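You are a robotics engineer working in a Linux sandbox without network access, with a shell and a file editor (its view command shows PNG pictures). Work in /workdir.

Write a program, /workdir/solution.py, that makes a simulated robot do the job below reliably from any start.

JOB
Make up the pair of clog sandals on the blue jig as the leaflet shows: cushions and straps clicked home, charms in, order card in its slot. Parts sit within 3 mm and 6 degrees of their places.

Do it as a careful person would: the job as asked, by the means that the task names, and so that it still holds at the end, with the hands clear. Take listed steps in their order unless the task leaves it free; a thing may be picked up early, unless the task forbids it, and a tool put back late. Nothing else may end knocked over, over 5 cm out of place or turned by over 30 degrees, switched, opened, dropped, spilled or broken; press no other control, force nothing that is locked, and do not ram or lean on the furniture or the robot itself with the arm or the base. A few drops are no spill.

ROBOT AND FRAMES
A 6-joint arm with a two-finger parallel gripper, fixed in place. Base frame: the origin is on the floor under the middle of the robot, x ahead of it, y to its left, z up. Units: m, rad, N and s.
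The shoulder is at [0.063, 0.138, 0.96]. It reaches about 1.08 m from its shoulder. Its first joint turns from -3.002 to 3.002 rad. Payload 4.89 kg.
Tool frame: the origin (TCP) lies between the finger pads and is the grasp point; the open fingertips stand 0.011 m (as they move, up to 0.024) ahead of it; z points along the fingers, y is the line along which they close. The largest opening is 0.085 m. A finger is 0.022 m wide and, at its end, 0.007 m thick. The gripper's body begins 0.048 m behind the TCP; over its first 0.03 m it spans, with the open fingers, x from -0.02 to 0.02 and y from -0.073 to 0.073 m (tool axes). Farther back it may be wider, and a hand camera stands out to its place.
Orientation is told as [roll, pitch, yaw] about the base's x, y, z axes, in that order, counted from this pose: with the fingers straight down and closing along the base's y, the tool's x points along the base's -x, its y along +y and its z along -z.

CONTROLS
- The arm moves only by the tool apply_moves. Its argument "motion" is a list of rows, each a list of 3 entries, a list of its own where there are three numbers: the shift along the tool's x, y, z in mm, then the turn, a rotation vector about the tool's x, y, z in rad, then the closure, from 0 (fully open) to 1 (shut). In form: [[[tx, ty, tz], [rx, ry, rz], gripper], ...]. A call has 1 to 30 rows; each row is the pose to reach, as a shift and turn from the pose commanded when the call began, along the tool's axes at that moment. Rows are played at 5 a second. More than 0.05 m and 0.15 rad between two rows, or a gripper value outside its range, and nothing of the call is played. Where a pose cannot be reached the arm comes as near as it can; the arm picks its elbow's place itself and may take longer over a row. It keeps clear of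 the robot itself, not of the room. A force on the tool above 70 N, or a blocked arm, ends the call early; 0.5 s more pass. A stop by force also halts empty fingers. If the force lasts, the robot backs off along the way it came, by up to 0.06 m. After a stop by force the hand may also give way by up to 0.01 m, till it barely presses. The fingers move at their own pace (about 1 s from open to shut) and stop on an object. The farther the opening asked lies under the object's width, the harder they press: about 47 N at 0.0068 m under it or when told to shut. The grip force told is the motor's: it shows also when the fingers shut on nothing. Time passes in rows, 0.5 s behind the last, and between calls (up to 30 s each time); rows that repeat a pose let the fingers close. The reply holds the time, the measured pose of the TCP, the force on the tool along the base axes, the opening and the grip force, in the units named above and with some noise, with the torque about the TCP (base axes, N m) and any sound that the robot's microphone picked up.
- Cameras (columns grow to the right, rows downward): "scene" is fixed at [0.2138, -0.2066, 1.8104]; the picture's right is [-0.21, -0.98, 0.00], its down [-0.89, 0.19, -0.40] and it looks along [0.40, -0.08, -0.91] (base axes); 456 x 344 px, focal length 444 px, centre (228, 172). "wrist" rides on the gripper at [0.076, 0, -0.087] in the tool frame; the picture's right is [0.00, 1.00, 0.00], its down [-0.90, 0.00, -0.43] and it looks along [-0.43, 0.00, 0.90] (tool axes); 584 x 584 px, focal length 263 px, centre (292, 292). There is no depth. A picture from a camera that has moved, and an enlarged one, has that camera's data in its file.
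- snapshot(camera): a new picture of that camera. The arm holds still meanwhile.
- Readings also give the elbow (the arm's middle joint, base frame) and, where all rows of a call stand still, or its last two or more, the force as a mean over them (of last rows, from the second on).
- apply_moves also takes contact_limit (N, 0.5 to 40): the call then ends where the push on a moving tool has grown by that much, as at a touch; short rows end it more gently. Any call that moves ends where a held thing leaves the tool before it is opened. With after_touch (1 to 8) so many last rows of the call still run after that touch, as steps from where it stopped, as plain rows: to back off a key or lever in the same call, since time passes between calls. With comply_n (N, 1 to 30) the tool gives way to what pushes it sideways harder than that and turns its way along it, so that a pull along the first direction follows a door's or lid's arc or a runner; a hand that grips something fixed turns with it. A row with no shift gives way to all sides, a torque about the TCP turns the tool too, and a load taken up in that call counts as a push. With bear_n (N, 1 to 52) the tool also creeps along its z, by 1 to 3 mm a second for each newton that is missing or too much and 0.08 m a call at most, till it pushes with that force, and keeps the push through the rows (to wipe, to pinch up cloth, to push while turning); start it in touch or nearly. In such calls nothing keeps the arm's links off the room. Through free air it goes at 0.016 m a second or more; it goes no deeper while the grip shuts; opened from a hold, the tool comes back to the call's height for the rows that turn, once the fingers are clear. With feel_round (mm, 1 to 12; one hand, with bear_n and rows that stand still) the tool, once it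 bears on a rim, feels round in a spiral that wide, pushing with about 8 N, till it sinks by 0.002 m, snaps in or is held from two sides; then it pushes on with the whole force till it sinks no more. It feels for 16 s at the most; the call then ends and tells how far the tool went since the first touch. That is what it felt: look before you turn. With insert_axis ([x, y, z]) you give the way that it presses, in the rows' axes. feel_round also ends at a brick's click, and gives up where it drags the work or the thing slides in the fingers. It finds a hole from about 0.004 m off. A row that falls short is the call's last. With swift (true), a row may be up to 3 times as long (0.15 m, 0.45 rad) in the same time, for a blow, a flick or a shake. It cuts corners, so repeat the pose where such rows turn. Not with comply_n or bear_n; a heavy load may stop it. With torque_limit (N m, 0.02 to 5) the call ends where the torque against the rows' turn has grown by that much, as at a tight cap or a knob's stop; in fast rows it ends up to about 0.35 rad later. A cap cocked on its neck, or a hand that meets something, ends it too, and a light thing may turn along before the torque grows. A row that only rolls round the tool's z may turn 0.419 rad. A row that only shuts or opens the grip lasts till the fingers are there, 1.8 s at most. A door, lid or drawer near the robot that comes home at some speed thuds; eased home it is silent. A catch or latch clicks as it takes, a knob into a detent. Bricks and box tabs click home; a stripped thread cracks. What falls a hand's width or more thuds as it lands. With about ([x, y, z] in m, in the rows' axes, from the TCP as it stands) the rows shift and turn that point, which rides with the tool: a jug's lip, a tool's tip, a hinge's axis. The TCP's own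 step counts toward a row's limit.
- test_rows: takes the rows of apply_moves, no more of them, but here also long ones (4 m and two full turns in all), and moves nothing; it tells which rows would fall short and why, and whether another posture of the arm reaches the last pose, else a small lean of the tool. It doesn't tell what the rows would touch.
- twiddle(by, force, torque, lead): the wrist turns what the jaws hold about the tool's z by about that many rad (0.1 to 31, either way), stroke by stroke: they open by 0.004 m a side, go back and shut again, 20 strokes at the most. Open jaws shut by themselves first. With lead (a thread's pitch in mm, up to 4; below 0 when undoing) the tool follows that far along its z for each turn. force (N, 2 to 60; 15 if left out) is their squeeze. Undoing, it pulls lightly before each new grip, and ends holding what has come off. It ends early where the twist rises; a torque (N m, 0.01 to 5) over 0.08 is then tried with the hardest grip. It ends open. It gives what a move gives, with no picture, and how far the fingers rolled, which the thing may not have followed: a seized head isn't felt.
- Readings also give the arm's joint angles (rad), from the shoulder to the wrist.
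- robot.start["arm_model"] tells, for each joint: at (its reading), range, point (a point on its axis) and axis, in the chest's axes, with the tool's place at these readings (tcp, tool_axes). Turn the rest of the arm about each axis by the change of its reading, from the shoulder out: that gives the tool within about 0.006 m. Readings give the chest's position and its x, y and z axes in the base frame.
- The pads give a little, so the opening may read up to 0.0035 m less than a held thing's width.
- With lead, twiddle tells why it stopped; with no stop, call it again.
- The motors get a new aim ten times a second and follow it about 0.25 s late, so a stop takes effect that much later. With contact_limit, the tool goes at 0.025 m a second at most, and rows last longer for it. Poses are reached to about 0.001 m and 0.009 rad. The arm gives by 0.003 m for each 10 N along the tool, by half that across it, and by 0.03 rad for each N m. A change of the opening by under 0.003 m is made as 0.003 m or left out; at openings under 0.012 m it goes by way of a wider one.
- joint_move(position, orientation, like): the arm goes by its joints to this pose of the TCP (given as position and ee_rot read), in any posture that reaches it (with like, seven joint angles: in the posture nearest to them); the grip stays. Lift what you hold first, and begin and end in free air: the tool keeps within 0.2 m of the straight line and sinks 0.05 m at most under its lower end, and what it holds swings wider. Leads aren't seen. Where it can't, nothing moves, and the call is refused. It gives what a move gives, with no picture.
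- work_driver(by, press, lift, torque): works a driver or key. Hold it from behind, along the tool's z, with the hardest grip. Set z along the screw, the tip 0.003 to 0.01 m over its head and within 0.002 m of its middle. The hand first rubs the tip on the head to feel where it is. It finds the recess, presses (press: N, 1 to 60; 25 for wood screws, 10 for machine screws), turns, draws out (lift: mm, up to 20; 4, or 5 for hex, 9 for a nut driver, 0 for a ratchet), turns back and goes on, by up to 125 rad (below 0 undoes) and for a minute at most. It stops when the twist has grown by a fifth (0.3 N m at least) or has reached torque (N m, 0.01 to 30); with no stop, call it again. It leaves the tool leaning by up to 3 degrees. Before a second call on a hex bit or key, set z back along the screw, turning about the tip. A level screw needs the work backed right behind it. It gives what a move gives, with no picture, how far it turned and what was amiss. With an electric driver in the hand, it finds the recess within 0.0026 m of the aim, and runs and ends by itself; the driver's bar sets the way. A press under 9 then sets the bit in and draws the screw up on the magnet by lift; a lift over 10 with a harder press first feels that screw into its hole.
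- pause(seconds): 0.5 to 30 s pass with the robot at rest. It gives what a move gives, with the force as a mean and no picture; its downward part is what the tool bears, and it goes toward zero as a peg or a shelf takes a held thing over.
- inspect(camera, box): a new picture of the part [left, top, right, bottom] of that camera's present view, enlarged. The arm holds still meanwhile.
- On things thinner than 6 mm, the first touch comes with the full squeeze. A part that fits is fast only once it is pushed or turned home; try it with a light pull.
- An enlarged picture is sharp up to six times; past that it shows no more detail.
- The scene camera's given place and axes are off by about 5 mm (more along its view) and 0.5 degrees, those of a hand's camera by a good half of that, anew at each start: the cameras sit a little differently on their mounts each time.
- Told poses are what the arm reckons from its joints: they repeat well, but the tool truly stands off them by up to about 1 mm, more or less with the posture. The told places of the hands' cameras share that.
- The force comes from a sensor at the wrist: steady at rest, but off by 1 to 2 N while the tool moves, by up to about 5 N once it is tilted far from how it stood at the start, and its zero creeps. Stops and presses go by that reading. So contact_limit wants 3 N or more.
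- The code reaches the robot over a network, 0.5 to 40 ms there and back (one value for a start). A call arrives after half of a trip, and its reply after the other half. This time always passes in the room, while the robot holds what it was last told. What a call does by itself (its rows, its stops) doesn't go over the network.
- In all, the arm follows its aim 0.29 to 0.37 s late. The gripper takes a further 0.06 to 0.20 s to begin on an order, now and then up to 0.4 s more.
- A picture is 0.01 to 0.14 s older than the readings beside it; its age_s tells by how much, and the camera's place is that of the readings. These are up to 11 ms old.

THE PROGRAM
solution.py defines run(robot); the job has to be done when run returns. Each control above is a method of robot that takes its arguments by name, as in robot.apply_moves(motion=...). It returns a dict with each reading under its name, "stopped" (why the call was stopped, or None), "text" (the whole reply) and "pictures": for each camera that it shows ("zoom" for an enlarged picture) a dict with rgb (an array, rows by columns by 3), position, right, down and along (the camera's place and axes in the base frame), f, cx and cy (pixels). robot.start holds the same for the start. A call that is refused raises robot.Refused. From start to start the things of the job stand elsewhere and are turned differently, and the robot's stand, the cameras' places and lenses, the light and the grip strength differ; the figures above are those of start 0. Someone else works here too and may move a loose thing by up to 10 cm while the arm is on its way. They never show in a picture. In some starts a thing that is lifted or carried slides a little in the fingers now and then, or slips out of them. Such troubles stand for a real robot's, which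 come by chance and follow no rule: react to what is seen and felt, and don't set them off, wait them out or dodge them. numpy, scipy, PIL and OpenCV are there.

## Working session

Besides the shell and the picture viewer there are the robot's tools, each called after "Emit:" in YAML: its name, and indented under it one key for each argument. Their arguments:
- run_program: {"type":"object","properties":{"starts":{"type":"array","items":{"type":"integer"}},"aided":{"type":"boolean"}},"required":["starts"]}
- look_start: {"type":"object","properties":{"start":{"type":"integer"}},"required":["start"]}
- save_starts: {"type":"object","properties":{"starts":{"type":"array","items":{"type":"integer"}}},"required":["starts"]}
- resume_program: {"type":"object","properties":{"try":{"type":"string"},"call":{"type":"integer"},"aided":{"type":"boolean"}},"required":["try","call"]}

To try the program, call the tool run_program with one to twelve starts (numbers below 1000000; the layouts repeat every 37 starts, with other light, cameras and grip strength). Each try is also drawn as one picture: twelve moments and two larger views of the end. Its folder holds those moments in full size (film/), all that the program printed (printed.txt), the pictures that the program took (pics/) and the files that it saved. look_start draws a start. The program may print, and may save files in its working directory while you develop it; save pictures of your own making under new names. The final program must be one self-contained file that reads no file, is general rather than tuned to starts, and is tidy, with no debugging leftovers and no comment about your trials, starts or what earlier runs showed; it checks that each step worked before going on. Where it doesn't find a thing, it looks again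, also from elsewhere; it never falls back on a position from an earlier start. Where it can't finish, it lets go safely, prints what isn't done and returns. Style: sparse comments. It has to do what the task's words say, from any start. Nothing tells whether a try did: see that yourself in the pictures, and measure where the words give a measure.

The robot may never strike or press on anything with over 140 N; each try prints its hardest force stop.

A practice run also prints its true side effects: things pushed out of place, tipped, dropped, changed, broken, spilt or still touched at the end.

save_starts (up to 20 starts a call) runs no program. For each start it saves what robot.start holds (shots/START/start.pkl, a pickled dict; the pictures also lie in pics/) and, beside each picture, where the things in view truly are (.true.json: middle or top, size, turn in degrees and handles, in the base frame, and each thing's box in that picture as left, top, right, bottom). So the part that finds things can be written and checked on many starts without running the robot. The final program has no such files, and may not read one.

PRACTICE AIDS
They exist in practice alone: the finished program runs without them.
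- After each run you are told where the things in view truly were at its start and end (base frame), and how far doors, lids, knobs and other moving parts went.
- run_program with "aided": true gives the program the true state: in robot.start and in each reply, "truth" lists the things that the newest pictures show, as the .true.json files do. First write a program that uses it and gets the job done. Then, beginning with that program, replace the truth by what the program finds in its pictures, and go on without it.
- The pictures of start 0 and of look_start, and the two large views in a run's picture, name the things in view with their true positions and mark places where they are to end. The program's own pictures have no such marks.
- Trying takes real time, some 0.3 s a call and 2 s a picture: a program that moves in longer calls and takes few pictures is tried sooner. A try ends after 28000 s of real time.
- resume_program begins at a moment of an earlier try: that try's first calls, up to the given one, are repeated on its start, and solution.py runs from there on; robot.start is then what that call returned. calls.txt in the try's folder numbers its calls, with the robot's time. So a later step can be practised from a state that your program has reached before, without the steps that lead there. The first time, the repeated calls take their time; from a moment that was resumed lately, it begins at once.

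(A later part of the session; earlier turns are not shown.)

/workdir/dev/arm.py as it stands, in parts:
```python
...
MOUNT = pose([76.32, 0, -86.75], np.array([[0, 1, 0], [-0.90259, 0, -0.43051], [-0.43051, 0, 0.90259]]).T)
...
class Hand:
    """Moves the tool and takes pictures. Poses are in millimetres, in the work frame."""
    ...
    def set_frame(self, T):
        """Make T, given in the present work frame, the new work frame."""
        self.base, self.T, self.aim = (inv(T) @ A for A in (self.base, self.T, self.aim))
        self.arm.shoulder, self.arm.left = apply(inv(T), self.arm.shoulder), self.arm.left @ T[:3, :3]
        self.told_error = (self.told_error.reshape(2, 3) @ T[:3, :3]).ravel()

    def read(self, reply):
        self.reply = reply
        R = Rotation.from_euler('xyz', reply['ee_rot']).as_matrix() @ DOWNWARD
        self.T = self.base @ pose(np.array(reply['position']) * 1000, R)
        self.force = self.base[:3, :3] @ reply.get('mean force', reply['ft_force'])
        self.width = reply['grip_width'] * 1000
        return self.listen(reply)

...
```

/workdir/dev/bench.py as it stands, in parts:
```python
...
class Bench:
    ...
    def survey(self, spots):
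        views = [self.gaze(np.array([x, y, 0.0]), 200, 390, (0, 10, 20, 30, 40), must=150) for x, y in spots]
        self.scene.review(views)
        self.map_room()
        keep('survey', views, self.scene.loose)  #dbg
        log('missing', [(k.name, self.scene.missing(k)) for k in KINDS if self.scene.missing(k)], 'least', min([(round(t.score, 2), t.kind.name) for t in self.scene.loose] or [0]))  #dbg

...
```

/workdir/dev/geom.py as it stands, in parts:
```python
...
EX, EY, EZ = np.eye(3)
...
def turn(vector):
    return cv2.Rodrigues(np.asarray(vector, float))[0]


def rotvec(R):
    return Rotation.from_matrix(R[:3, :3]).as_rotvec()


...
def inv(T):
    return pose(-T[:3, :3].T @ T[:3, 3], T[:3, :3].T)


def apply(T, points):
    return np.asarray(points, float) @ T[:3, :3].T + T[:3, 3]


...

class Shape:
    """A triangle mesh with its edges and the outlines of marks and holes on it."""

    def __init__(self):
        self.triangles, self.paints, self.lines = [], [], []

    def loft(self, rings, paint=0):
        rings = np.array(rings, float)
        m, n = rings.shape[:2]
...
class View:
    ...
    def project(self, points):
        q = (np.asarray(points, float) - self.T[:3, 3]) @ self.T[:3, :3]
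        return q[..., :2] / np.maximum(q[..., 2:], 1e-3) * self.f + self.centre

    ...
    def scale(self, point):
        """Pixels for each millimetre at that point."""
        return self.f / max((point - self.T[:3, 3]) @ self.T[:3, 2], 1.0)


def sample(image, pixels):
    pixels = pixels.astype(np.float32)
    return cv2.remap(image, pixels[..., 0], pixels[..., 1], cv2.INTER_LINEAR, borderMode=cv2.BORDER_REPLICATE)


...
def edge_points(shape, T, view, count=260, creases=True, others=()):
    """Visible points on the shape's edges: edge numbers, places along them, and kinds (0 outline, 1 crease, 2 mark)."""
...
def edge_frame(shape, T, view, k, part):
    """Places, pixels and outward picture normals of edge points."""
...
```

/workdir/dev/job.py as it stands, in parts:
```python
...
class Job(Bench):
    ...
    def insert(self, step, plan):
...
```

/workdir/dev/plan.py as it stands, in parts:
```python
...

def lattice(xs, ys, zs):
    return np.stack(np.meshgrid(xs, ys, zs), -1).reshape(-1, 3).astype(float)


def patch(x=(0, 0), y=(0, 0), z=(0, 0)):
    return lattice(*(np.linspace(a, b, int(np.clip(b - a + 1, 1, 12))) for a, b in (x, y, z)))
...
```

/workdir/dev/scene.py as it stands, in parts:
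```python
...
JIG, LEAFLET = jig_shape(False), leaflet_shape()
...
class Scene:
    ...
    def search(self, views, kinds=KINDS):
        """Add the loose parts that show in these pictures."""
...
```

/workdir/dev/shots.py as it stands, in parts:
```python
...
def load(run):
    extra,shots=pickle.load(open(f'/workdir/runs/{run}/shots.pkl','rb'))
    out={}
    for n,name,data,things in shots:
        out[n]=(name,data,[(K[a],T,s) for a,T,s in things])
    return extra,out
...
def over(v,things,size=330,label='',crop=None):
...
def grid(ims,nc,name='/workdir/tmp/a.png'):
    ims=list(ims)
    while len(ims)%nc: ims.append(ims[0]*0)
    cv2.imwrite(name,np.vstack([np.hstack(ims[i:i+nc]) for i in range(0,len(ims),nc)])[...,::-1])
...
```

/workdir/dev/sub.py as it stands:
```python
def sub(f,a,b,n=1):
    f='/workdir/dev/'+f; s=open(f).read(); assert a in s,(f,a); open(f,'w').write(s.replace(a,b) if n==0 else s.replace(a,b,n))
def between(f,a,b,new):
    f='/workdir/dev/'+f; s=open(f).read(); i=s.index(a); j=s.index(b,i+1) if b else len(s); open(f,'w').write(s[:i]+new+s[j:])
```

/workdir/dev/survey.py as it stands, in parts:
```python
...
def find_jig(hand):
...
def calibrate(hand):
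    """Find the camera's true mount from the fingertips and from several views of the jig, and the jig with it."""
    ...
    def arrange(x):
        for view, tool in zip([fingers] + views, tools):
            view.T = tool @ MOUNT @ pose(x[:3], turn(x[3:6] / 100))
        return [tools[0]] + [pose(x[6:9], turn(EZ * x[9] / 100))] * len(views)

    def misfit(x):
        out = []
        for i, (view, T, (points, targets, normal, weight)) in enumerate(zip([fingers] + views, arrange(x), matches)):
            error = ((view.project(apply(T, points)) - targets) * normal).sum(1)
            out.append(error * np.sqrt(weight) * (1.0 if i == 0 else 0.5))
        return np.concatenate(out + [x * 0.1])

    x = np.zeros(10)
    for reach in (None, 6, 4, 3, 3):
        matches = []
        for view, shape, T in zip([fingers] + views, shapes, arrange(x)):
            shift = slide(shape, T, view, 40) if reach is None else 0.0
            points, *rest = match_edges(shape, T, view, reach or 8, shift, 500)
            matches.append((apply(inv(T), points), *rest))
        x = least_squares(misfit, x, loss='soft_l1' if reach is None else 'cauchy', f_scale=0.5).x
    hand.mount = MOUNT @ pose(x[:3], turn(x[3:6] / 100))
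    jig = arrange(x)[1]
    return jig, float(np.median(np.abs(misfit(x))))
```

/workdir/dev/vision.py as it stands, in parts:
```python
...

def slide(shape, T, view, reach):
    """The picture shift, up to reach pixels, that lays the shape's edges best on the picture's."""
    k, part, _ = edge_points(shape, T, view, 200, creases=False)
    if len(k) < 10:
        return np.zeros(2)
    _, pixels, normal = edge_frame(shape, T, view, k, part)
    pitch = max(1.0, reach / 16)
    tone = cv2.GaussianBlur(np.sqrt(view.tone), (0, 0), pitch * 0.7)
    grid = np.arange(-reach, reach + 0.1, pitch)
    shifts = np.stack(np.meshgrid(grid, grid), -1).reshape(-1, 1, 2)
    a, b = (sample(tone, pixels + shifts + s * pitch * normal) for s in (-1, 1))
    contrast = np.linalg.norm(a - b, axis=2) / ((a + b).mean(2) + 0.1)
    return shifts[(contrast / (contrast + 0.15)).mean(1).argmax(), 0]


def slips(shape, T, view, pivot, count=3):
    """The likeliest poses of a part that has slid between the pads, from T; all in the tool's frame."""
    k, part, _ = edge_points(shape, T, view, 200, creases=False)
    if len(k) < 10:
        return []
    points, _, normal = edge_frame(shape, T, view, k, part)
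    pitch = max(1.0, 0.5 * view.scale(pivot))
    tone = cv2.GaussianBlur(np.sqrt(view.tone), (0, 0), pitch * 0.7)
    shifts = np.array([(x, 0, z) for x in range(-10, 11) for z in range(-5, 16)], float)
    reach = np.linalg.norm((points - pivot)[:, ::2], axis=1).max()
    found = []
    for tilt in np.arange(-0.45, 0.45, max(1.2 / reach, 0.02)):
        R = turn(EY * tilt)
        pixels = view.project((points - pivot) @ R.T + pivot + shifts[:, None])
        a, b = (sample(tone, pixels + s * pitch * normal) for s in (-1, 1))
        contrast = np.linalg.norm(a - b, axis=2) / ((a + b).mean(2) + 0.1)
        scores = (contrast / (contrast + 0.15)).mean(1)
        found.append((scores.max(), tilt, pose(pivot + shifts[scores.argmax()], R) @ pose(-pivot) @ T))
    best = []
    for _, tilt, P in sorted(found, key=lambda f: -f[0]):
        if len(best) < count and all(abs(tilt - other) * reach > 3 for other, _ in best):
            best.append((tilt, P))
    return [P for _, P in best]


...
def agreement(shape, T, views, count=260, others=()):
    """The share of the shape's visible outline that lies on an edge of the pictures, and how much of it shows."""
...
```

```bash
cd /workdir; ls runs/022_start54/pics | head -24; cat runs/022_start54/pics/$(ls runs/022_start54/pics | grep json | sed -n 4p); head -16 runs/022_start54/text.txt | cut -c1-330; for d in runs/02[12]_*; do echo "$(basename $d) $(grep -m1 ' jig \[' $d/log.txt)"; done; ls tmp
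```

```text
000_scene.json
000_scene.png
000_wrist.json
000_wrist.png
002_wrist.json
002_wrist.png
004_zoom.json
004_zoom.png
005_zoom.json
005_zoom.png
008_zoom.json
008_zoom.png
010_zoom.json
010_zoom.png
012_zoom.json
012_zoom.png
015_zoom.json
015_zoom.png
018_zoom.json
018_zoom.png
020_wrist.json
020_wrist.png
023_wrist.json
023_wrist.png
{"position": [0.3808, -0.3197, 0.9915], "right": [0.7029, 0.7113, 0.002], "down": [0.643, -0.6365, 0.426], "along": [0.3043, -0.2981, -0.9047], "f": 822.2, "cx": 293.6, "cy": 212.4, "age_s": 0.022}c1 apply_moves {} 10 time_s: 2.8 | position: [0.4184, -0.3524, 1.0899] | ee_rot: [-0.001, -0.002, -1.046] | ft_force: [0.3, 0.2, -0.1] | moment: [-0.01, 0.04, 0.01] | grip_width: 0.0853 | grasp_force: 0.1 | 
c2 snapshot {'camera': 'wrist'} 0 taken
c3 apply_moves {} 6 time_s: 4.7 | position: [0.4358, -0.3733, 0.9055] | ee_rot: [0.0, 0.005, -0.78] | ft_force: [0.0, 0.0, 0.2] | moment: [0.0, 0.01, 0.01] | grip_width: 0.0853 | grasp_force: 0.1 | 
c4 inspect {'camera': 'wrist', 'box': [198, 224, 385, 411]} 0 3.12 times; it has an f, cx and cy of its own
c5 inspect {'camera': 'wrist', 'box': [116, 215, 466, 565]} 0 1.67 times; it has an f, cx and cy of its own
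c6 apply_moves {} 5 time_s: 6.5 | position: [0.5562, -0.3089, 0.8851] | ee_rot: [-0.002, 0.004, -0.78] | ft_force: [-0.2, -0.3, -0.1] | moment: [0.03, -0.03, -0.01] | grip_width: 0.0853 | grasp_force: 0.0 | 
c7 inspect {'camera': 'wrist', 'box': [9, 171, 242, 404]} 0 2.51 times; it has an f, cx and cy of its own
c8 apply_moves {} 8 time_s: 8.8 | position: [0.3723, -0.4943, 0.8852] | ee_rot: [0.002, 0.0, -0.78] | ft_force: [0.2, 0.3, 0.0] | moment: [-0.03, 0.03, 0.0] | grip_width: 0.0853 | grasp_force: 0.1 | 
c9 inspect {'camera': 'wrist', 'box': [341, 170, 575, 404]} 0 2.50 times; it has an f, cx and cy of its own
c10 apply_moves {} 6 time_s: 10.7 | position: [0.5425, -0.4789, 0.9451] | ee_rot: [-0.005, 0.0, -0.78] | ft_force: [-0.2, 0.0, -0.1] | moment: [-0.01, -0.01, 0.0] | grip_width: 0.0853 | grasp_force: 0.0 | 
c11 inspect {'camera': 'wrist', 'box': [186, 37, 399, 250]} 0 2.74 times; it has an f, cx and cy of its own
c12 apply_moves {} 13 time_s: 14.0 | position: [0.4644, -0.4014, 0.8855] | ee_rot: [0.002, -0.001, 0.612] | ft_force: [0.0, -0.4, 0.0] | moment: [0.09, -0.02, 0.01] | grip_width: 0.0853 | grasp_force: 0.0 | 
c13 inspect {'camera': 'wrist', 'box': [139, 146, 357, 364]} 0 2.68 times; it has an f, cx and cy of its own
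c14 apply_moves {} 23 time_s: 19.3 | position: [0.4646, -0.4013, 0.8851] | ee_rot: [0.002, 0.001, -2.18] | ft_force: [-0.1, -0.2, 0.0] | moment: [0.05, -0.03, 0.0] | grip_width: 0.0853 | grasp_force: 0.0 | 
c15 inspect {'camera': 'wrist', 'box': [226, 148, 443, 365]} 0 2.69 times; it has an f, cx and cy of its own
c16 apply_moves {} 19 time_s: 24.1 | position: [0.4234, -0.3607, 1.0497] | ee_rot: [0.003, -0.798, -0.791] | ft_force: [-0.3, 1.3, 0.2] | moment: [-0.05, -0.01, -0.13] | grip_width: 0.0853 | grasp_force: 0.0 | 
021_start10 c15 jig [495.5 -289.9 748.5]r[0.0 0.0 -44.9] 0.20 mount [-2.0 -0.8 -1.3]r[0.0 0.1 -0.3]
021_start14 c15 jig [671.1 -325.1 747.0]r[0.0 0.0 -45.0] 0.25 mount [0.7 3.2 -1.5]r[0.1 -0.1 -0.2]
021_start15 c15 jig [530.2 -254.5 747.9]r[-0.0 0.0 -44.9] 0.20 mount [-1.6 1.0 -0.6]r[0.1 0.3 -0.1]
021_start16 c15 jig [565.2 -360.1 748.3]r[0.0 0.0 -45.0] 0.19 mount [-0.4 -0.1 3.6]r[0.1 0.0 -0.1]
021_start18 c15 jig [636.4 -289.7 747.6]r[0.0 0.0 -44.9] 0.22 mount [-2.9 -0.6 0.5]r[0.1 -0.1 -0.3]
021_start38 c15 jig [495.4 -290.6 748.0]r[0.0 0.0 -44.9] 0.22 mount [-3.7 -1.8 1.0]r[-0.1 -0.0 0.2]
021_start39 c15 jig [637.2 -289.8 748.3]r[0.0 0.0 -44.9] 0.19 mount [2.7 2.0 -2.2]r[-0.1 0.1 0.3]
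021_start40 c15 jig [636.6 -289.1 748.4]r[0.0 0.0 -44.9] 0.22 mount [-1.9 -1.2 -1.4]r[0.1 -0.0 -0.3]
021_start41 c17 jig [458.6 -325.1 747.7]r[0.0 0.0 -45.1] 0.20 mount [-0.6 -0.5 -2.2]r[-0.1 -0.0 -0.1]
021_start43 c15 jig [459.6 -325.4 748.2]r[-0.0 -0.0 -45.0] 0.20 mount [-1.6 0.9 -3.3]r[0.3 -0.1 0.2]
021_start44 c15 jig [565.7 -290.8 748.2]r[0.0 0.0 -45.0] 0.17 mount [1.0 -0.5 6.6]r[-0.1 -0.2 -0.5]
021_start45 c15 jig [459.5 -325.4 748.6]r[0.0 0.0 -45.0] 0.20 mount [1.4 0.9 4.8]r[-0.1 -0.4 -0.2]
022_start37 c15 jig [636.5 -290.3 747.8]r[-0.0 0.0 -44.9] 0.20 mount [2.9 -0.0 0.8]r[-0.2 0.3 0.0]
022_start46 c15 jig [495.2 -219.8 748.2]r[-0.0 0.0 -45.1] 0.21 mount [-2.1 -0.4 2.6]r[0.0 0.2 0.2]
022_start47 c15 jig [495.0 -290.3 747.7]r[0.0 0.0 -45.0] 0.21 mount [0.4 -2.3 -0.4]r[-0.0 0.2 -0.1]
022_start48 c15 jig [565.3 -430.5 748.0]r[-0.0 0.0 -45.0] 0.25 mount [-1.2 -1.7 -1.8]r[0.2 0.3 -0.1]
022_start49 c15 jig [529.4 -254.6 747.4]r[0.0 0.0 -45.1] 0.26 mount [0.5 -3.0 1.1]r[0.2 -0.0 0.3]
022_start50 c15 jig [423.7 -289.5 747.9]r[0.0 0.0 -45.1] 0.26 mount [1.3 -3.0 -0.9]r[-0.2 -0.0 -0.3]
022_start51 c15 jig [672.1 -326.0 747.6]r[-0.0 0.0 -45.0] 0.19 mount [0.6 1.8 2.2]r[-0.0 0.3 -0.1]
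022_start52 c15 jig [530.4 -254.3 748.2]r[0.0 -0.0 -45.0] 0.20 mount [2.0 0.9 -1.9]r[0.2 -0.1 -0.1]
022_start53 c15 jig [566.1 -360.0 748.5]r[0.0 -0.0 -44.9] 0.17 mount [-4.4 0.4 -3.9]r[0.1 -0.0 -0.4]
022_start54 c15 jig [423.1 -360.5 749.6]r[-0.0 0.0 -45.1] 0.31 mount [-1.6 -3.7 6.8]r[-0.4 0.2 0.4]
022_start55 c15 jig [636.0 -290.2 748.0]r[0.0 0.0 -45.0] 0.20 mount [-1.2 -1.9 2.4]r[-0.3 -0.2 0.1]
022_start56 c15 jig [564.7 -360.8 747.5]r[-0.0 -0.0 -45.1] 0.23 mount [-2.9 -2.2 4.6]r[0.1 -0.0 -0.2]
a.png
alldet.sh
b.png
bp.py
cam.py
cam2.py
cam3.py
cam4.py
col.py
colfit.py
cols.pkl
cu.py
cush.pkl
cush.py
daisy.pkl
dbg1.py
dbg2.py
dbg3.py
dbg4.py
dbg5.py
det.py
det0.pkl
det1.pkl
det2.pkl
det3.pkl
det4.pkl
det5.pkl
det6.pkl
det7.pkl
det8.pkl
det9.pkl
ffix.py
fj.py
fjig.py
fpad.py
fparts.py
fsole.py
g.py
heel.pkl
held.py
instep.pkl
jig.pkl
jig2.pkl
l0.png
l1.png
label.py
labels.pkl
m0.png
m1.png
miss.py
mont.py
mos.py
names.py
o1
o2
relabel.py
shapefit.py
show.py
sole.pkl
st.py
stud.pkl
t1.py
t5.py
t6.py
tip.pkl
toe.pkl
tplan.py
tr.py
v.py
```

```bash
cd /workdir; cat > tmp/replay.py <<'E'
import sys,re,json,glob,pickle; sys.path.insert(0,'/workdir/dev')
from shots import *
import survey
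from PIL import Image
def pic(p):
    d=json.load(open(p)); d['rgb']=np.array(Image.open(p[:-5]+'.png').convert('RGB')); return d
class Fake:
    Refused=ValueError
    def __init__(s,run):
        d=f'/workdir/runs/{run}'
        ps=sorted(glob.glob(d+'/pics/*.json')); ps=[p for p in ps if 'true' not in p]
        s.pics=iter(ps[2:]); s.lines=iter([l for l in open(d+'/text.txt') if 'apply_moves' in l[:20]])
        st=pickle.load(open(glob.glob('/workdir/shots/0/start.pkl')[0],'rb'))
        s.start=dict(st); s.start['pictures']=dict(scene=pic(ps[0]),wrist=pic(ps[1]))
    def apply_moves(s,**k):
        l=next(s.lines); g=lambda n: json.loads(re.search(n+r': (\[.*?\]|[\d.]+)',l).group(1))
        return dict(position=g('position'),ee_rot=g('ee_rot'),ft_force=g('ft_force'),grip_width=g('grip_width'),text='',stopped=None)
    def snapshot(s,**k): return dict(pictures=dict(wrist=pic(next(s.pics))))
    def inspect(s,**k): return dict(pictures=dict(zoom=pic(next(s.pics))))
def bearings(run,cal=None):
    hand=Hand(Fake(run))
    def play(poses,width=None,**o):
        for i in range(0,len(poses),30): hand.read(hand.robot.apply_moves())
        hand.aim=poses[-1]
    hand.play=play
    jig=find_jig(hand); hand.set_frame(jig)
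    jig,m=(cal or survey.calibrate)(hand); hand.set_frame(jig)
    return hand,m
if __name__=='__main__':
    for run in sys.argv[1:]:
        hand,m=bearings(run); e=inv(MOUNT)@hand.mount
        print(run,inv(hand.base)[:3,3].round(1),round(m,3),e[:3,3].round(1),np.degrees(rotvec(e)).round(2))
E
ls shots | head -3; cd dev; sed -i 's/^    return jig, float(np.median(np.abs(misfit(x))))/    calibrate.last = [fingers] + views, shapes, arrange(x), matches  #dbg\n&/' survey.py; cd ..; OMP_NUM_THREADS=1 python3 tmp/replay.py 022_start54 022_start56
cat > tmp/c1.py <<'E'
from replay import *
hand,m=bearings(sys.argv[1])
views,shapes,Ts,matches=survey.calibrate.last
grid([over(v,[(s,T)],480) for v,s,T in zip(views,shapes,Ts)],4)
for v,T,(p,t,n,w) in zip(views,Ts,matches):
    e=((v.project(apply(T,p))-t)*n).sum(1); print(len(e),np.percentile(np.abs(e),[25,50,75,90]).round(2))
E
cd tmp; python3 c1.py 022_start54
```

```text
0
1
10
022_start54 [ 423.1 -360.5  749.6] 0.315 [-1.6 -3.7  6.8] [-0.37  0.2   0.39]
022_start56 [ 564.7 -360.8  747.5] 0.227 [-2.9 -2.2  4.6] [ 0.15 -0.05 -0.15]
366 [0.35 0.86 1.58 2.75]
185 [0.37 0.66 0.97 1.24]
167 [0.15 0.44 0.9  1.1 ]
162 [0.64 1.04 1.19 1.59]
188 [0.34 0.6  1.2  2.27]
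201 [0.23 0.46 1.15 1.8 ]
203 [0.23 0.63 1.05 1.39]
```

View /workdir/tmp/a.png

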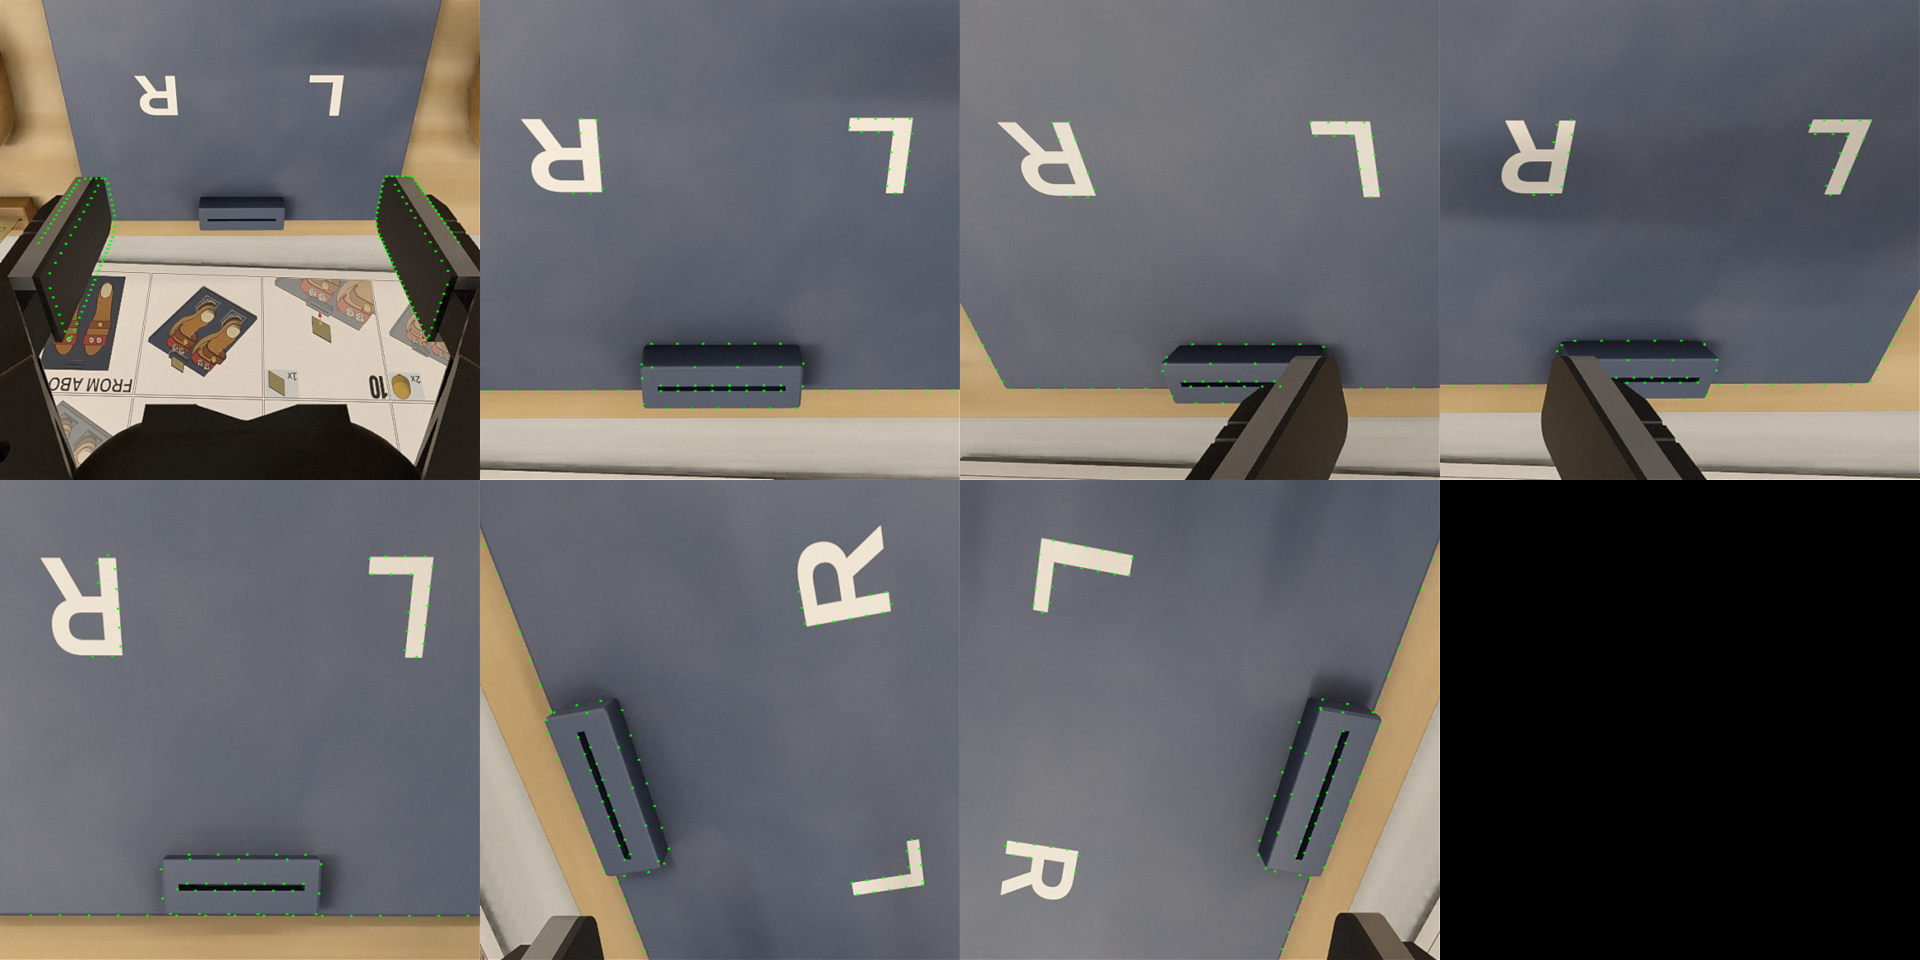

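```bash
cd /workdir/dev; cat sub.py; cat > e1.py <<'E'
from sub import *
between('vision.py','def slide(','def slips(','''def boldness(view, pixels, normal, pitch):
    """For each trial placing of an outline, how well it lies on edges of the picture."""
    tone = cv2.GaussianBlur(np.sqrt(view.tone), (0, 0), pitch * 0.7)
    a, b = (sample(tone, pixels + s * pitch * normal) for s in (-1, 1))
    contrast = np.linalg.norm(a - b, axis=2) / ((a + b).mean(2) + 0.1)
    return (contrast / (contrast + 0.15)).mean(1)


def outline_of(shape, T, view):
    return edge_frame(shape, T, view, *edge_points(shape, T, view, 200, creases=False)[:2])


def slide(shape, T, view, reach):
    """The picture shift, up to reach pixels, that lays the shape's edges best on the picture's."""
    _, pixels, normal = outline_of(shape, T, view)
    if len(pixels) < 10:
        return np.zeros(2)
    pitch = max(1.0, reach / 16)
    grid = np.arange(-reach, reach + 0.1, pitch)
    shifts = lattice(grid, grid, [0])[:, :2]
    return shifts[boldness(view, pixels + shifts[:, None], normal, pitch).argmax()]


def camera_shift(shape, T, view):
    """The shift of the camera, along its own axes, that lays the shape's edges best on the picture's."""
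    points, _, normal = outline_of(shape, T, view)
    shifts = lattice(range(-12, 13), range(-12, 13), range(-20, 21))
    pixels = view.project(points - shifts[:, None] @ view.T[:3, :3].T)
    return shifts[boldness(view, pixels, normal, 0.6 * view.scale(points.mean(0))).argmax()]


''')
between('vision.py','    k, part, _ = edge_points(shape, T, view, 200, creases=False)\n    if len(k) < 10:\n        return []','        found.append((scores','''    points, _, normal = outline_of(shape, T, view)
    if len(points) < 10:
        return []
    pitch, shifts = max(1.0, 0.5 * view.scale(pivot)), lattice(range(-10, 11), [0], range(-5, 16))
    reach = np.linalg.norm((points - pivot)[:, ::2], axis=1).max()
    found = []
    for tilt in np.arange(-0.45, 0.45, max(1.2 / reach, 0.02)):
        R = turn(EY * tilt)
        scores = boldness(view, view.project((points - pivot) @ R.T + pivot + shifts[:, None]), normal, pitch)
''')
sub('plan.py','''def lattice(xs, ys, zs):
    return np.stack(np.meshgrid(xs, ys, zs), -1).reshape(-1, 3).astype(float)


''','')
sub('geom.py','class Shape:','''def lattice(xs, ys, zs):
    return np.stack(np.meshgrid(xs, ys, zs), -1).reshape(-1, 3).astype(float)


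class Shape:''')
sub('survey.py','''    x = np.zeros(10)
''','''    x = np.zeros(10)
    x[:3] = camera_shift(pads, arrange(x)[0], fingers)
    calibrate.first = x[:3].copy()  #dbg
''')
sub('survey.py',"shift = slide(shape, T, view, 40) if reach is None else 0.0","shift = slide(shape, T, view, 40) if reach is None and shape is JIG else 0.0")
E
python3 e1.py; rm e1.py; sed -n 1,50p vision.py; cd ..; sed -i 's/np.degrees(rotvec(e)).round(2))/np.degrees(rotvec(e)).round(2),survey.calibrate.first,open(f"\/workdir\/runs\/{run}\/log.txt").readline().split("]",2)[2].strip())/' tmp/replay.py; time OMP_NUM_THREADS=1 python3 tmp/replay.py $(ls runs | grep "^0\(17\|18\|21\|22\)")
```

```text
def sub(f,a,b,n=1):
    f='/workdir/dev/'+f; s=open(f).read(); assert a in s,(f,a); open(f,'w').write(s.replace(a,b) if n==0 else s.replace(a,b,n))
def between(f,a,b,new):
    f='/workdir/dev/'+f; s=open(f).read(); i=s.index(a); j=s.index(b,i+1) if b else len(s); open(f,'w').write(s[:i]+new+s[j:])
from parts import *


def boldness(view, pixels, normal, pitch):
    """For each trial placing of an outline, how well it lies on edges of the picture."""
    tone = cv2.GaussianBlur(np.sqrt(view.tone), (0, 0), pitch * 0.7)
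    a, b = (sample(tone, pixels + s * pitch * normal) for s in (-1, 1))
    contrast = np.linalg.norm(a - b, axis=2) / ((a + b).mean(2) + 0.1)
    return (contrast / (contrast + 0.15)).mean(1)


def outline_of(shape, T, view):
    return edge_frame(shape, T, view, *edge_points(shape, T, view, 200, creases=False)[:2])


def slide(shape, T, view, reach):
    """The picture shift, up to reach pixels, that lays the shape's edges best on the picture's."""
    _, pixels, normal = outline_of(shape, T, view)
    if len(pixels) < 10:
        return np.zeros(2)
    pitch = max(1.0, reach / 16)
    grid = np.arange(-reach, reach + 0.1, pitch)
    shifts = lattice(grid, grid, [0])[:, :2]
    return shifts[boldness(view, pixels + shifts[:, None], normal, pitch).argmax()]


def camera_shift(shape, T, view):
    """The shift of the camera, along its own axes, that lays the shape's edges best on the picture's."""
    points, _, normal = outline_of(shape, T, view)
    shifts = lattice(range(-12, 13), range(-12, 13), range(-20, 21))
    pixels = view.project(points - shifts[:, None] @ view.T[:3, :3].T)
    return shifts[boldness(view, pixels, normal, 0.6 * view.scale(points.mean(0))).argmax()]


def slips(shape, T, view, pivot, count=3):
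    """The likeliest poses of a part that has slid between the pads, from T; all in the tool's frame."""
    points, _, normal = outline_of(shape, T, view)
    if len(points) < 10:
        return []
    pitch, shifts = max(1.0, 0.5 * view.scale(pivot)), lattice(range(-10, 11), [0], range(-5, 16))
    reach = np.linalg.norm((points - pivot)[:, ::2], axis=1).max()
    found = []
    for tilt in np.arange(-0.45, 0.45, max(1.2 / reach, 0.02)):
        R = turn(EY * tilt)
        scores = boldness(view, view.project((points - pivot) @ R.T + pivot + shifts[:, None]), normal, pitch)
        found.append((scores.max(), tilt, pose(pivot + shifts[scores.argmax()], R) @ pose(-pivot) @ T))
    best = []
    for _, tilt, P in sorted(found, key=lambda f: -f[0]):
        if len(best) < count and all(abs(tilt - other) * reach > 3 for other, _ in best):
            best.append((tilt, P))
017_start0 [ 636.5 -290.1  748.7] 0.184 [-0.8  0.   2.1] [ 0.11  0.19 -0.1 ] [0. 0. 3.] 0.18 mount [-0.8 0.0 2.1]r[0.1 0.2 -0.1]
017_start1 [ 494.6 -290.2  748.1] 0.192 [ 2.4 -1.2  0.6] [ 0.05  0.2  -0.3 ] [ 3. -1.  1.] 0.19 mount [2.4 -1.2 0.6]r[0.1 0.2 -0.3]
017_start10 [ 495.6 -290.   748.5] 0.146 [-1.8 -0.9 -1.3] [ 0.   -0.01 -0.21] [-2. -1.  0.] 0.15 mount [-1.8 -0.9 -1.3]r[0.0 -0.0 -0.2]
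017_start11 [ 564.9 -431.6  747.5] 0.247 [2.9 0.6 0.2] [-0.27 -0.    0.01] [3. 1. 1.] 0.25 mount [2.9 0.6 0.2]r[-0.3 -0.0 0.0]
017_start2 [ 636.1 -289.9  747.8] 0.239 [4.1 1.5 0.1] [-0.2   0.05 -0.27] [4. 2. 1.] 0.24 mount [4.1 1.5 0.1]r[-0.2 0.0 -0.3]
017_start3 [ 636.7 -290.2  748.5] 0.187 [-1.7  1.8 -4.8] [ 0.37  0.04 -0.09] [-2.  1. -4.] 0.19 mount [-1.7 1.8 -4.8]r[0.4 0.0 -0.1]
017_start4 [ 459.5 -324.9  747.9] 0.27 [-0.7  1.8  2.4] [ 0.16 -0.01  0.01] [-1.  1.  4.] 0.27 mount [-0.7 1.8 2.4]r[0.2 -0.0 0.0]
017_start5 [ 459.3 -395.9  748.3] 0.193 [-2.5 -1.1  0.6] [ 0.   -0.51 -0.05] [-4. -1.  1.] 0.19 mount [-2.5 -1.1 0.6]r[0.0 -0.5 -0.0]
017_start6 [ 459.8 -325.9  748.1] 0.202 [2.9 1.4 1.1] [ 0.25  0.17 -0.07] [3. 1. 2.] 0.20 mount [2.9 1.4 1.1]r[0.2 0.2 -0.1]
017_start7 [ 565.6 -289.5  748.9] 0.181 [ 3.4  0.5 -1.7] [ 0.35 -0.05  0.23] [ 3.  0. -1.] 0.18 mount [3.4 0.5 -1.7]r[0.3 -0.1 0.2]
017_start8 [ 459.3 -325.4  747.6] 0.201 [ 0.9  1.8 -3.7] [ 0.28 -0.16 -0.07] [ 1.  1. -2.] 0.20 mount [0.9 1.8 -3.7]r[0.3 -0.2 -0.1]
017_start9 [ 495.5 -219.1  748.5] 0.214 [-1.3  2.4  0.3] [-0.06 -0.05  0.14] [-2.  3.  1.] 0.21 mount [-1.3 2.4 0.3]r[-0.1 -0.0 0.1]
018_start0 [ 636.6 -290.   748.7] 0.201 [-0.8 -0.   2.1] [ 0.1   0.21 -0.09] [0. 0. 3.] 0.20 mount [-0.8 -0.0 2.1]r[0.1 0.2 -0.1]
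018_start10 [ 495.5 -289.9  748.5] 0.219 [-1.9 -0.8 -1.3] [ 0.05  0.03 -0.21] [-2. -1. -1.] 0.22 mount [-1.9 -0.8 -1.3]r[0.0 0.0 -0.2]
018_start12 [ 530.3 -254.2  747.9] 0.243 [-2.7  0.2 -4. ] [ 0.08  0.21 -0.08] [-2.  0. -3.] 0.24 mount [-2.7 0.2 -4.0]r[0.1 0.2 -0.1]
018_start13 [ 423.9 -290.4  748.4] 0.199 [ 1.6  0.3 -2.9] [0.13 0.05 0.01] [ 2.  0. -2.] 0.20 mount [1.6 0.3 -2.9]r[0.1 0.0 0.0]
018_start14 [ 671.  -325.   747.3] 0.21 [ 0.6  3.2 -1.5] [ 0.13 -0.12 -0.19] [ 1.  3. -1.] 0.21 mount [0.6 3.2 -1.5]r[0.1 -0.1 -0.2]
018_start15 [ 530.2 -254.5  748.2] 0.186 [-1.3  0.8 -0.6] [ 0.06  0.16 -0.04] [-1.  1.  0.] 0.19 mount [-1.3 0.8 -0.6]r[0.1 0.2 -0.0]
018_start16 [ 565.3 -360.2  748.3] 0.188 [-0.3 -0.2  3.7] [ 0.05  0.01 -0.08] [0. 0. 4.] 0.19 mount [-0.3 -0.2 3.7]r[0.0 0.0 -0.1]
018_start17 [ 424.1 -360.9  748.4] 0.246 [3.  2.6 5.7] [-0.17 -0.1  -0.07] [3. 3. 6.] 0.25 mount [3.0 2.6 5.7]r[-0.2 -0.1 -0.1]
018_start18 [ 636.4 -289.8  747.5] 0.253 [-2.8 -0.6  0.5] [ 0.07 -0.08 -0.25] [-3. -1.  2.] 0.25 mount [-2.9 -0.6 0.5]r[0.1 -0.1 -0.3]
018_start19 [ 565.9 -360.6  748.1] 0.18 [-1.9 -0.6  0.8] [-0.15 -0.02  0.15] [-2.  0.  1.] 0.18 mount [-1.9 -0.6 0.8]r[-0.2 -0.0 0.2]
018_start42 [ 459.3 -395.6  747.2] 0.223 [-0.7 -0.3 -2.7] [ 0.19  0.32 -0.09] [ 0. -1. -1.] 0.22 mount [-0.7 -0.3 -2.7]r[0.2 0.3 -0.1]
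018_start44 [ 565.8 -290.8  748. ] 0.235 [ 0.9 -0.4  6.6] [-0.07 -0.24 -0.5 ] [1. 0. 7.] 0.24 mount [0.9 -0.4 6.6]r[-0.1 -0.2 -0.5]
021_start10 [ 495.5 -289.9  748.5] 0.199 [-2.  -0.8 -1.3] [ 0.05  0.07 -0.27] [-2. -1.  0.] 0.20 mount [-2.0 -0.8 -1.3]r[0.0 0.1 -0.3]
021_start14 [ 671.1 -325.1  747. ] 0.253 [ 0.7  3.2 -1.5] [ 0.14 -0.15 -0.17] [ 1.  3. -1.] 0.25 mount [0.7 3.2 -1.5]r[0.1 -0.1 -0.2]
021_start15 [ 530.2 -254.5  747.9] 0.204 [-1.6  1.  -0.6] [ 0.13  0.26 -0.12] [-1.  1.  0.] 0.20 mount [-1.6 1.0 -0.6]r[0.1 0.3 -0.1]
021_start16 [ 565.2 -360.1  748.3] 0.194 [-0.4 -0.1  3.6] [ 0.09  0.04 -0.14] [0. 0. 4.] 0.19 mount [-0.4 -0.1 3.6]r[0.1 0.0 -0.1]
021_start18 [ 636.4 -289.7  747.6] 0.222 [-2.9 -0.6  0.5] [ 0.07 -0.06 -0.26] [-3. -1.  2.] 0.22 mount [-2.9 -0.6 0.5]r[0.1 -0.1 -0.3]
021_start38 [ 495.4 -290.6  748. ] 0.223 [-3.7 -1.8  1. ] [-0.05 -0.02  0.22] [-4. -2.  2.] 0.22 mount [-3.7 -1.8 1.0]r[-0.1 -0.0 0.2]
021_start39 [ 637.2 -289.8  748.3] 0.187 [ 2.7  2.  -2.2] [-0.15  0.12  0.27] [ 3.  2. -1.] 0.19 mount [2.7 2.0 -2.2]r[-0.1 0.1 0.3]
021_start40 [ 636.6 -289.1  748.4] 0.219 [-1.9 -1.2 -1.4] [ 0.15 -0.01 -0.3 ] [-2. -1. -1.] 0.22 mount [-1.9 -1.2 -1.4]r[0.1 -0.0 -0.3]
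021_start41 [ 460.5 -337.8  755.6] 0.095 [-1.3 -1.4 -1.8] [-0.6   0.26 -0.26] [-1.  0. -2.] 0.20 mount [-0.6 -0.5 -2.2]r[-0.1 -0.0 -0.1]
021_start43 [ 459.6 -325.4  748.2] 0.204 [-1.6  0.9 -3.3] [ 0.28 -0.11  0.24] [-2.  0. -2.] 0.20 mount [-1.6 0.9 -3.3]r[0.3 -0.1 0.2]
021_start44 [ 565.7 -290.8  748.2] 0.169 [ 1.  -0.5  6.6] [-0.1  -0.25 -0.48] [1. 0. 7.] 0.17 mount [1.0 -0.5 6.6]r[-0.1 -0.2 -0.5]
021_start45 [ 459.5 -325.4  748.6] 0.195 [1.4 0.9 4.8] [-0.14 -0.42 -0.15] [1. 1. 5.] 0.20 mount [1.4 0.9 4.8]r[-0.1 -0.4 -0.2]
022_start37 [ 636.5 -290.3  747.8] 0.197 [ 2.9 -0.   0.8] [-0.2   0.27  0.01] [3. 0. 2.] 0.20 mount [2.9 -0.0 0.8]r[-0.2 0.3 0.0]
022_start46 [ 495.2 -219.8  748.2] 0.204 [-2.1 -0.4  2.6] [0.04 0.24 0.15] [-2. -1.  4.] 0.21 mount [-2.1 -0.4 2.6]r[0.0 0.2 0.2]
022_start47 [ 495.  -290.3  747.7] 0.207 [ 0.4 -2.3 -0.4] [-0.03  0.16 -0.12] [ 1. -2.  0.] 0.21 mount [0.4 -2.3 -0.4]r[-0.0 0.2 -0.1]
022_start48 [ 565.3 -430.5  748. ] 0.252 [-1.2 -1.7 -1.8] [ 0.22  0.3  -0.1 ] [ 0. -2. -1.] 0.25 mount [-1.2 -1.7 -1.8]r[0.2 0.3 -0.1]
022_start49 [ 529.4 -254.6  747.4] 0.256 [ 0.5 -3.   1.1] [ 0.18 -0.02  0.25] [ 0. -3.  2.] 0.26 mount [0.5 -3.0 1.1]r[0.2 -0.0 0.3]
022_start50 [ 423.7 -289.5  747.9] 0.264 [ 1.3 -3.  -0.9] [-0.19 -0.03 -0.3 ] [ 2. -3.  0.] 0.26 mount [1.3 -3.0 -0.9]r[-0.2 -0.0 -0.3]
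022_start51 [ 672.1 -326.   747.6] 0.193 [0.6 1.8 2.2] [-0.    0.3  -0.06] [1. 2. 3.] 0.19 mount [0.6 1.8 2.2]r[-0.0 0.3 -0.1]
022_start52 [ 530.4 -254.3  748.2] 0.2 [ 2.   0.9 -1.9] [ 0.24 -0.12 -0.09] [ 2.  0. -1.] 0.20 mount [2.0 0.9 -1.9]r[0.2 -0.1 -0.1]
022_start53 [ 566.1 -360.   748.5] 0.171 [-4.4  0.4 -3.9] [ 0.08 -0.02 -0.43] [-4.  0. -3.] 0.17 mount [-4.4 0.4 -3.9]r[0.1 -0.0 -0.4]
022_start54 [ 423.1 -360.7  748.3] 0.261 [-0.3 -2.4  8. ] [ 0.03 -0.12  0.27] [-1. -3.  9.] 0.31 mount [-1.6 -3.7 6.8]r[-0.4 0.2 0.4]
022_start55 [ 636.  -290.2  748. ] 0.202 [-1.2 -1.9  2.4] [-0.26 -0.18  0.11] [-2. -1.  3.] 0.20 mount [-1.2 -1.9 2.4]r[-0.3 -0.2 0.1]
022_start56 [ 564.7 -360.8  747.5] 0.228 [-2.9 -2.2  4.6] [ 0.15 -0.05 -0.15] [-3. -3.  6.] 0.23 mount [-2.9 -2.2 4.6]r[0.1 -0.0 -0.2]
real	0m41.156s
user	0m37.110s
sys	0m5.032s
```

```bash
cd /workdir; cat > tmp/c2.py <<'E'
from replay import *
for run in sys.argv[1:]:
  for old in (0,1)[:1+(run=='022_start54')]:
    if old: survey.camera_shift=lambda *a: np.array([-1.6,-3.7,5])
    hand,m=bearings(run)
    views,shapes,Ts,matches=survey.calibrate.last
    print(run,round(m,2),np.round([agreement(s,T,[v],500)[0] for v,s,T in zip(views,shapes,Ts)],2))
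E
cd tmp; OMP_NUM_THREADS=1 python3 c2.py $(ls ../runs | grep "^0\(18\|21\|22\)" | grep -v start54) 022_start54; head -6 ../runs/021_start41/text.txt | cut -c1-150
```

```text
018_start0 0.2 [0.97 0.9  0.67 0.78 0.8  0.81 0.8 ]
018_start10 0.22 [0.96 0.89 0.73 0.76 0.81 0.84 0.86]
018_start12 0.24 [0.97 0.84 0.57 0.74 0.84 0.81 0.84]
018_start13 0.2 [0.97 0.9  0.83 0.76 0.82 0.75 0.82]
018_start14 0.21 [0.97 0.83 0.64 0.59 0.81 0.82 0.84]
018_start15 0.19 [0.97 0.79 0.78 0.75 0.84 0.73 0.76]
018_start16 0.19 [0.98 0.91 0.76 0.76 0.82 0.84 0.78]
018_start17 0.25 [0.97 0.83 0.76 0.64 0.83 0.73 0.78]
018_start18 0.25 [0.97 0.79 0.82 0.67 0.75 0.77 0.8 ]
018_start19 0.18 [0.97 0.92 0.74 0.66 0.82 0.79 0.84]
018_start42 0.22 [0.96 0.88 0.73 0.74 0.82 0.82 0.84]
018_start44 0.24 [0.98 0.89 0.7  0.62 0.7  0.83 0.85]
021_start10 0.2 [0.96 0.92 0.7  0.73 0.79 0.85 0.84]
021_start14 0.25 [0.97 0.83 0.64 0.65 0.8  0.82 0.85]
021_start15 0.2 [0.97 0.83 0.76 0.7  0.81 0.83 0.73]
021_start16 0.19 [0.98 0.89 0.76 0.74 0.81 0.84 0.81]
021_start18 0.22 [0.96 0.82 0.75 0.66 0.74 0.77 0.81]
021_start38 0.22 [0.95 0.9  0.87 0.6  0.81 0.77 0.8 ]
021_start39 0.19 [0.98 0.91 0.61 0.81 0.79 0.78 0.8 ]
021_start40 0.22 [0.97 0.89 0.83 0.63 0.8  0.83 0.86]
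021_start41 0.1 [0.96 0.07 0.03 0.16 0.09 0.25 0.12]
021_start43 0.2 [0.97 0.92 0.82 0.76 0.82 0.76 0.82]
021_start44 0.17 [0.98 0.77 0.78 0.61 0.83 0.83 0.82]
021_start45 0.2 [0.97 0.92 0.85 0.71 0.82 0.85 0.86]
022_start37 0.2 [0.98 0.89 0.81 0.78 0.8  0.84 0.85]
022_start46 0.2 [0.97 0.89 0.85 0.76 0.82 0.76 0.83]
022_start47 0.21 [0.97 0.86 0.73 0.79 0.81 0.73 0.78]
022_start48 0.25 [0.97 0.82 0.67 0.73 0.76 0.84 0.81]
022_start49 0.26 [0.97 0.84 0.73 0.67 0.76 0.77 0.85]
022_start50 0.26 [0.97 0.84 0.77 0.72 0.77 0.75 0.84]
022_start51 0.19 [0.93 0.92 0.86 0.54 0.8  0.84 0.86]
022_start52 0.2 [0.95 0.88 0.69 0.75 0.77 0.81 0.84]
022_start53 0.17 [0.98 0.9  0.68 0.82 0.85 0.86 0.8 ]
022_start55 0.2 [0.97 0.88 0.8  0.77 0.8  0.86 0.88]
022_start56 0.23 [0.96 0.84 0.79 0.71 0.81 0.78 0.85]
022_start54 0.26 [0.97 0.79 0.43 0.37 0.77 0.72 0.84]
022_start54 0.26 [0.97 0.79 0.43 0.37 0.77 0.72 0.84]
c1 apply_moves {} 24 time_s: 3.3 | position: [-0.0315, -0.521, 1.0901] | ee_rot: [0.002, 0.0, -1.323] | ft_force: [-0.7, 0.0, -0.1] | moment: [0.01, -
c2 snapshot {'camera': 'wrist'} 0 taken
c3 apply_moves {} 13 time_s: 6.6 | position: [0.3675, -0.3849, 1.0888] | ee_rot: [-0.003, 0.0, -1.176] | ft_force: [0.0, 0.0, -0.2] | moment: [-0.01, 
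c4 snapshot {'camera': 'wrist'} 0 taken
c5 apply_moves {} 7 time_s: 8.7 | position: [0.4737, -0.3398, 0.892] | ee_rot: [-0.002, 0.004, -0.791] | ft_force: [-0.1, 0.1, 0.2] | moment: [-0.04, 
c6 inspect {'camera': 'wrist', 'box': [198, 223, 387, 412]} 0 3.09 times; it has an f, cx and cy of its own
```

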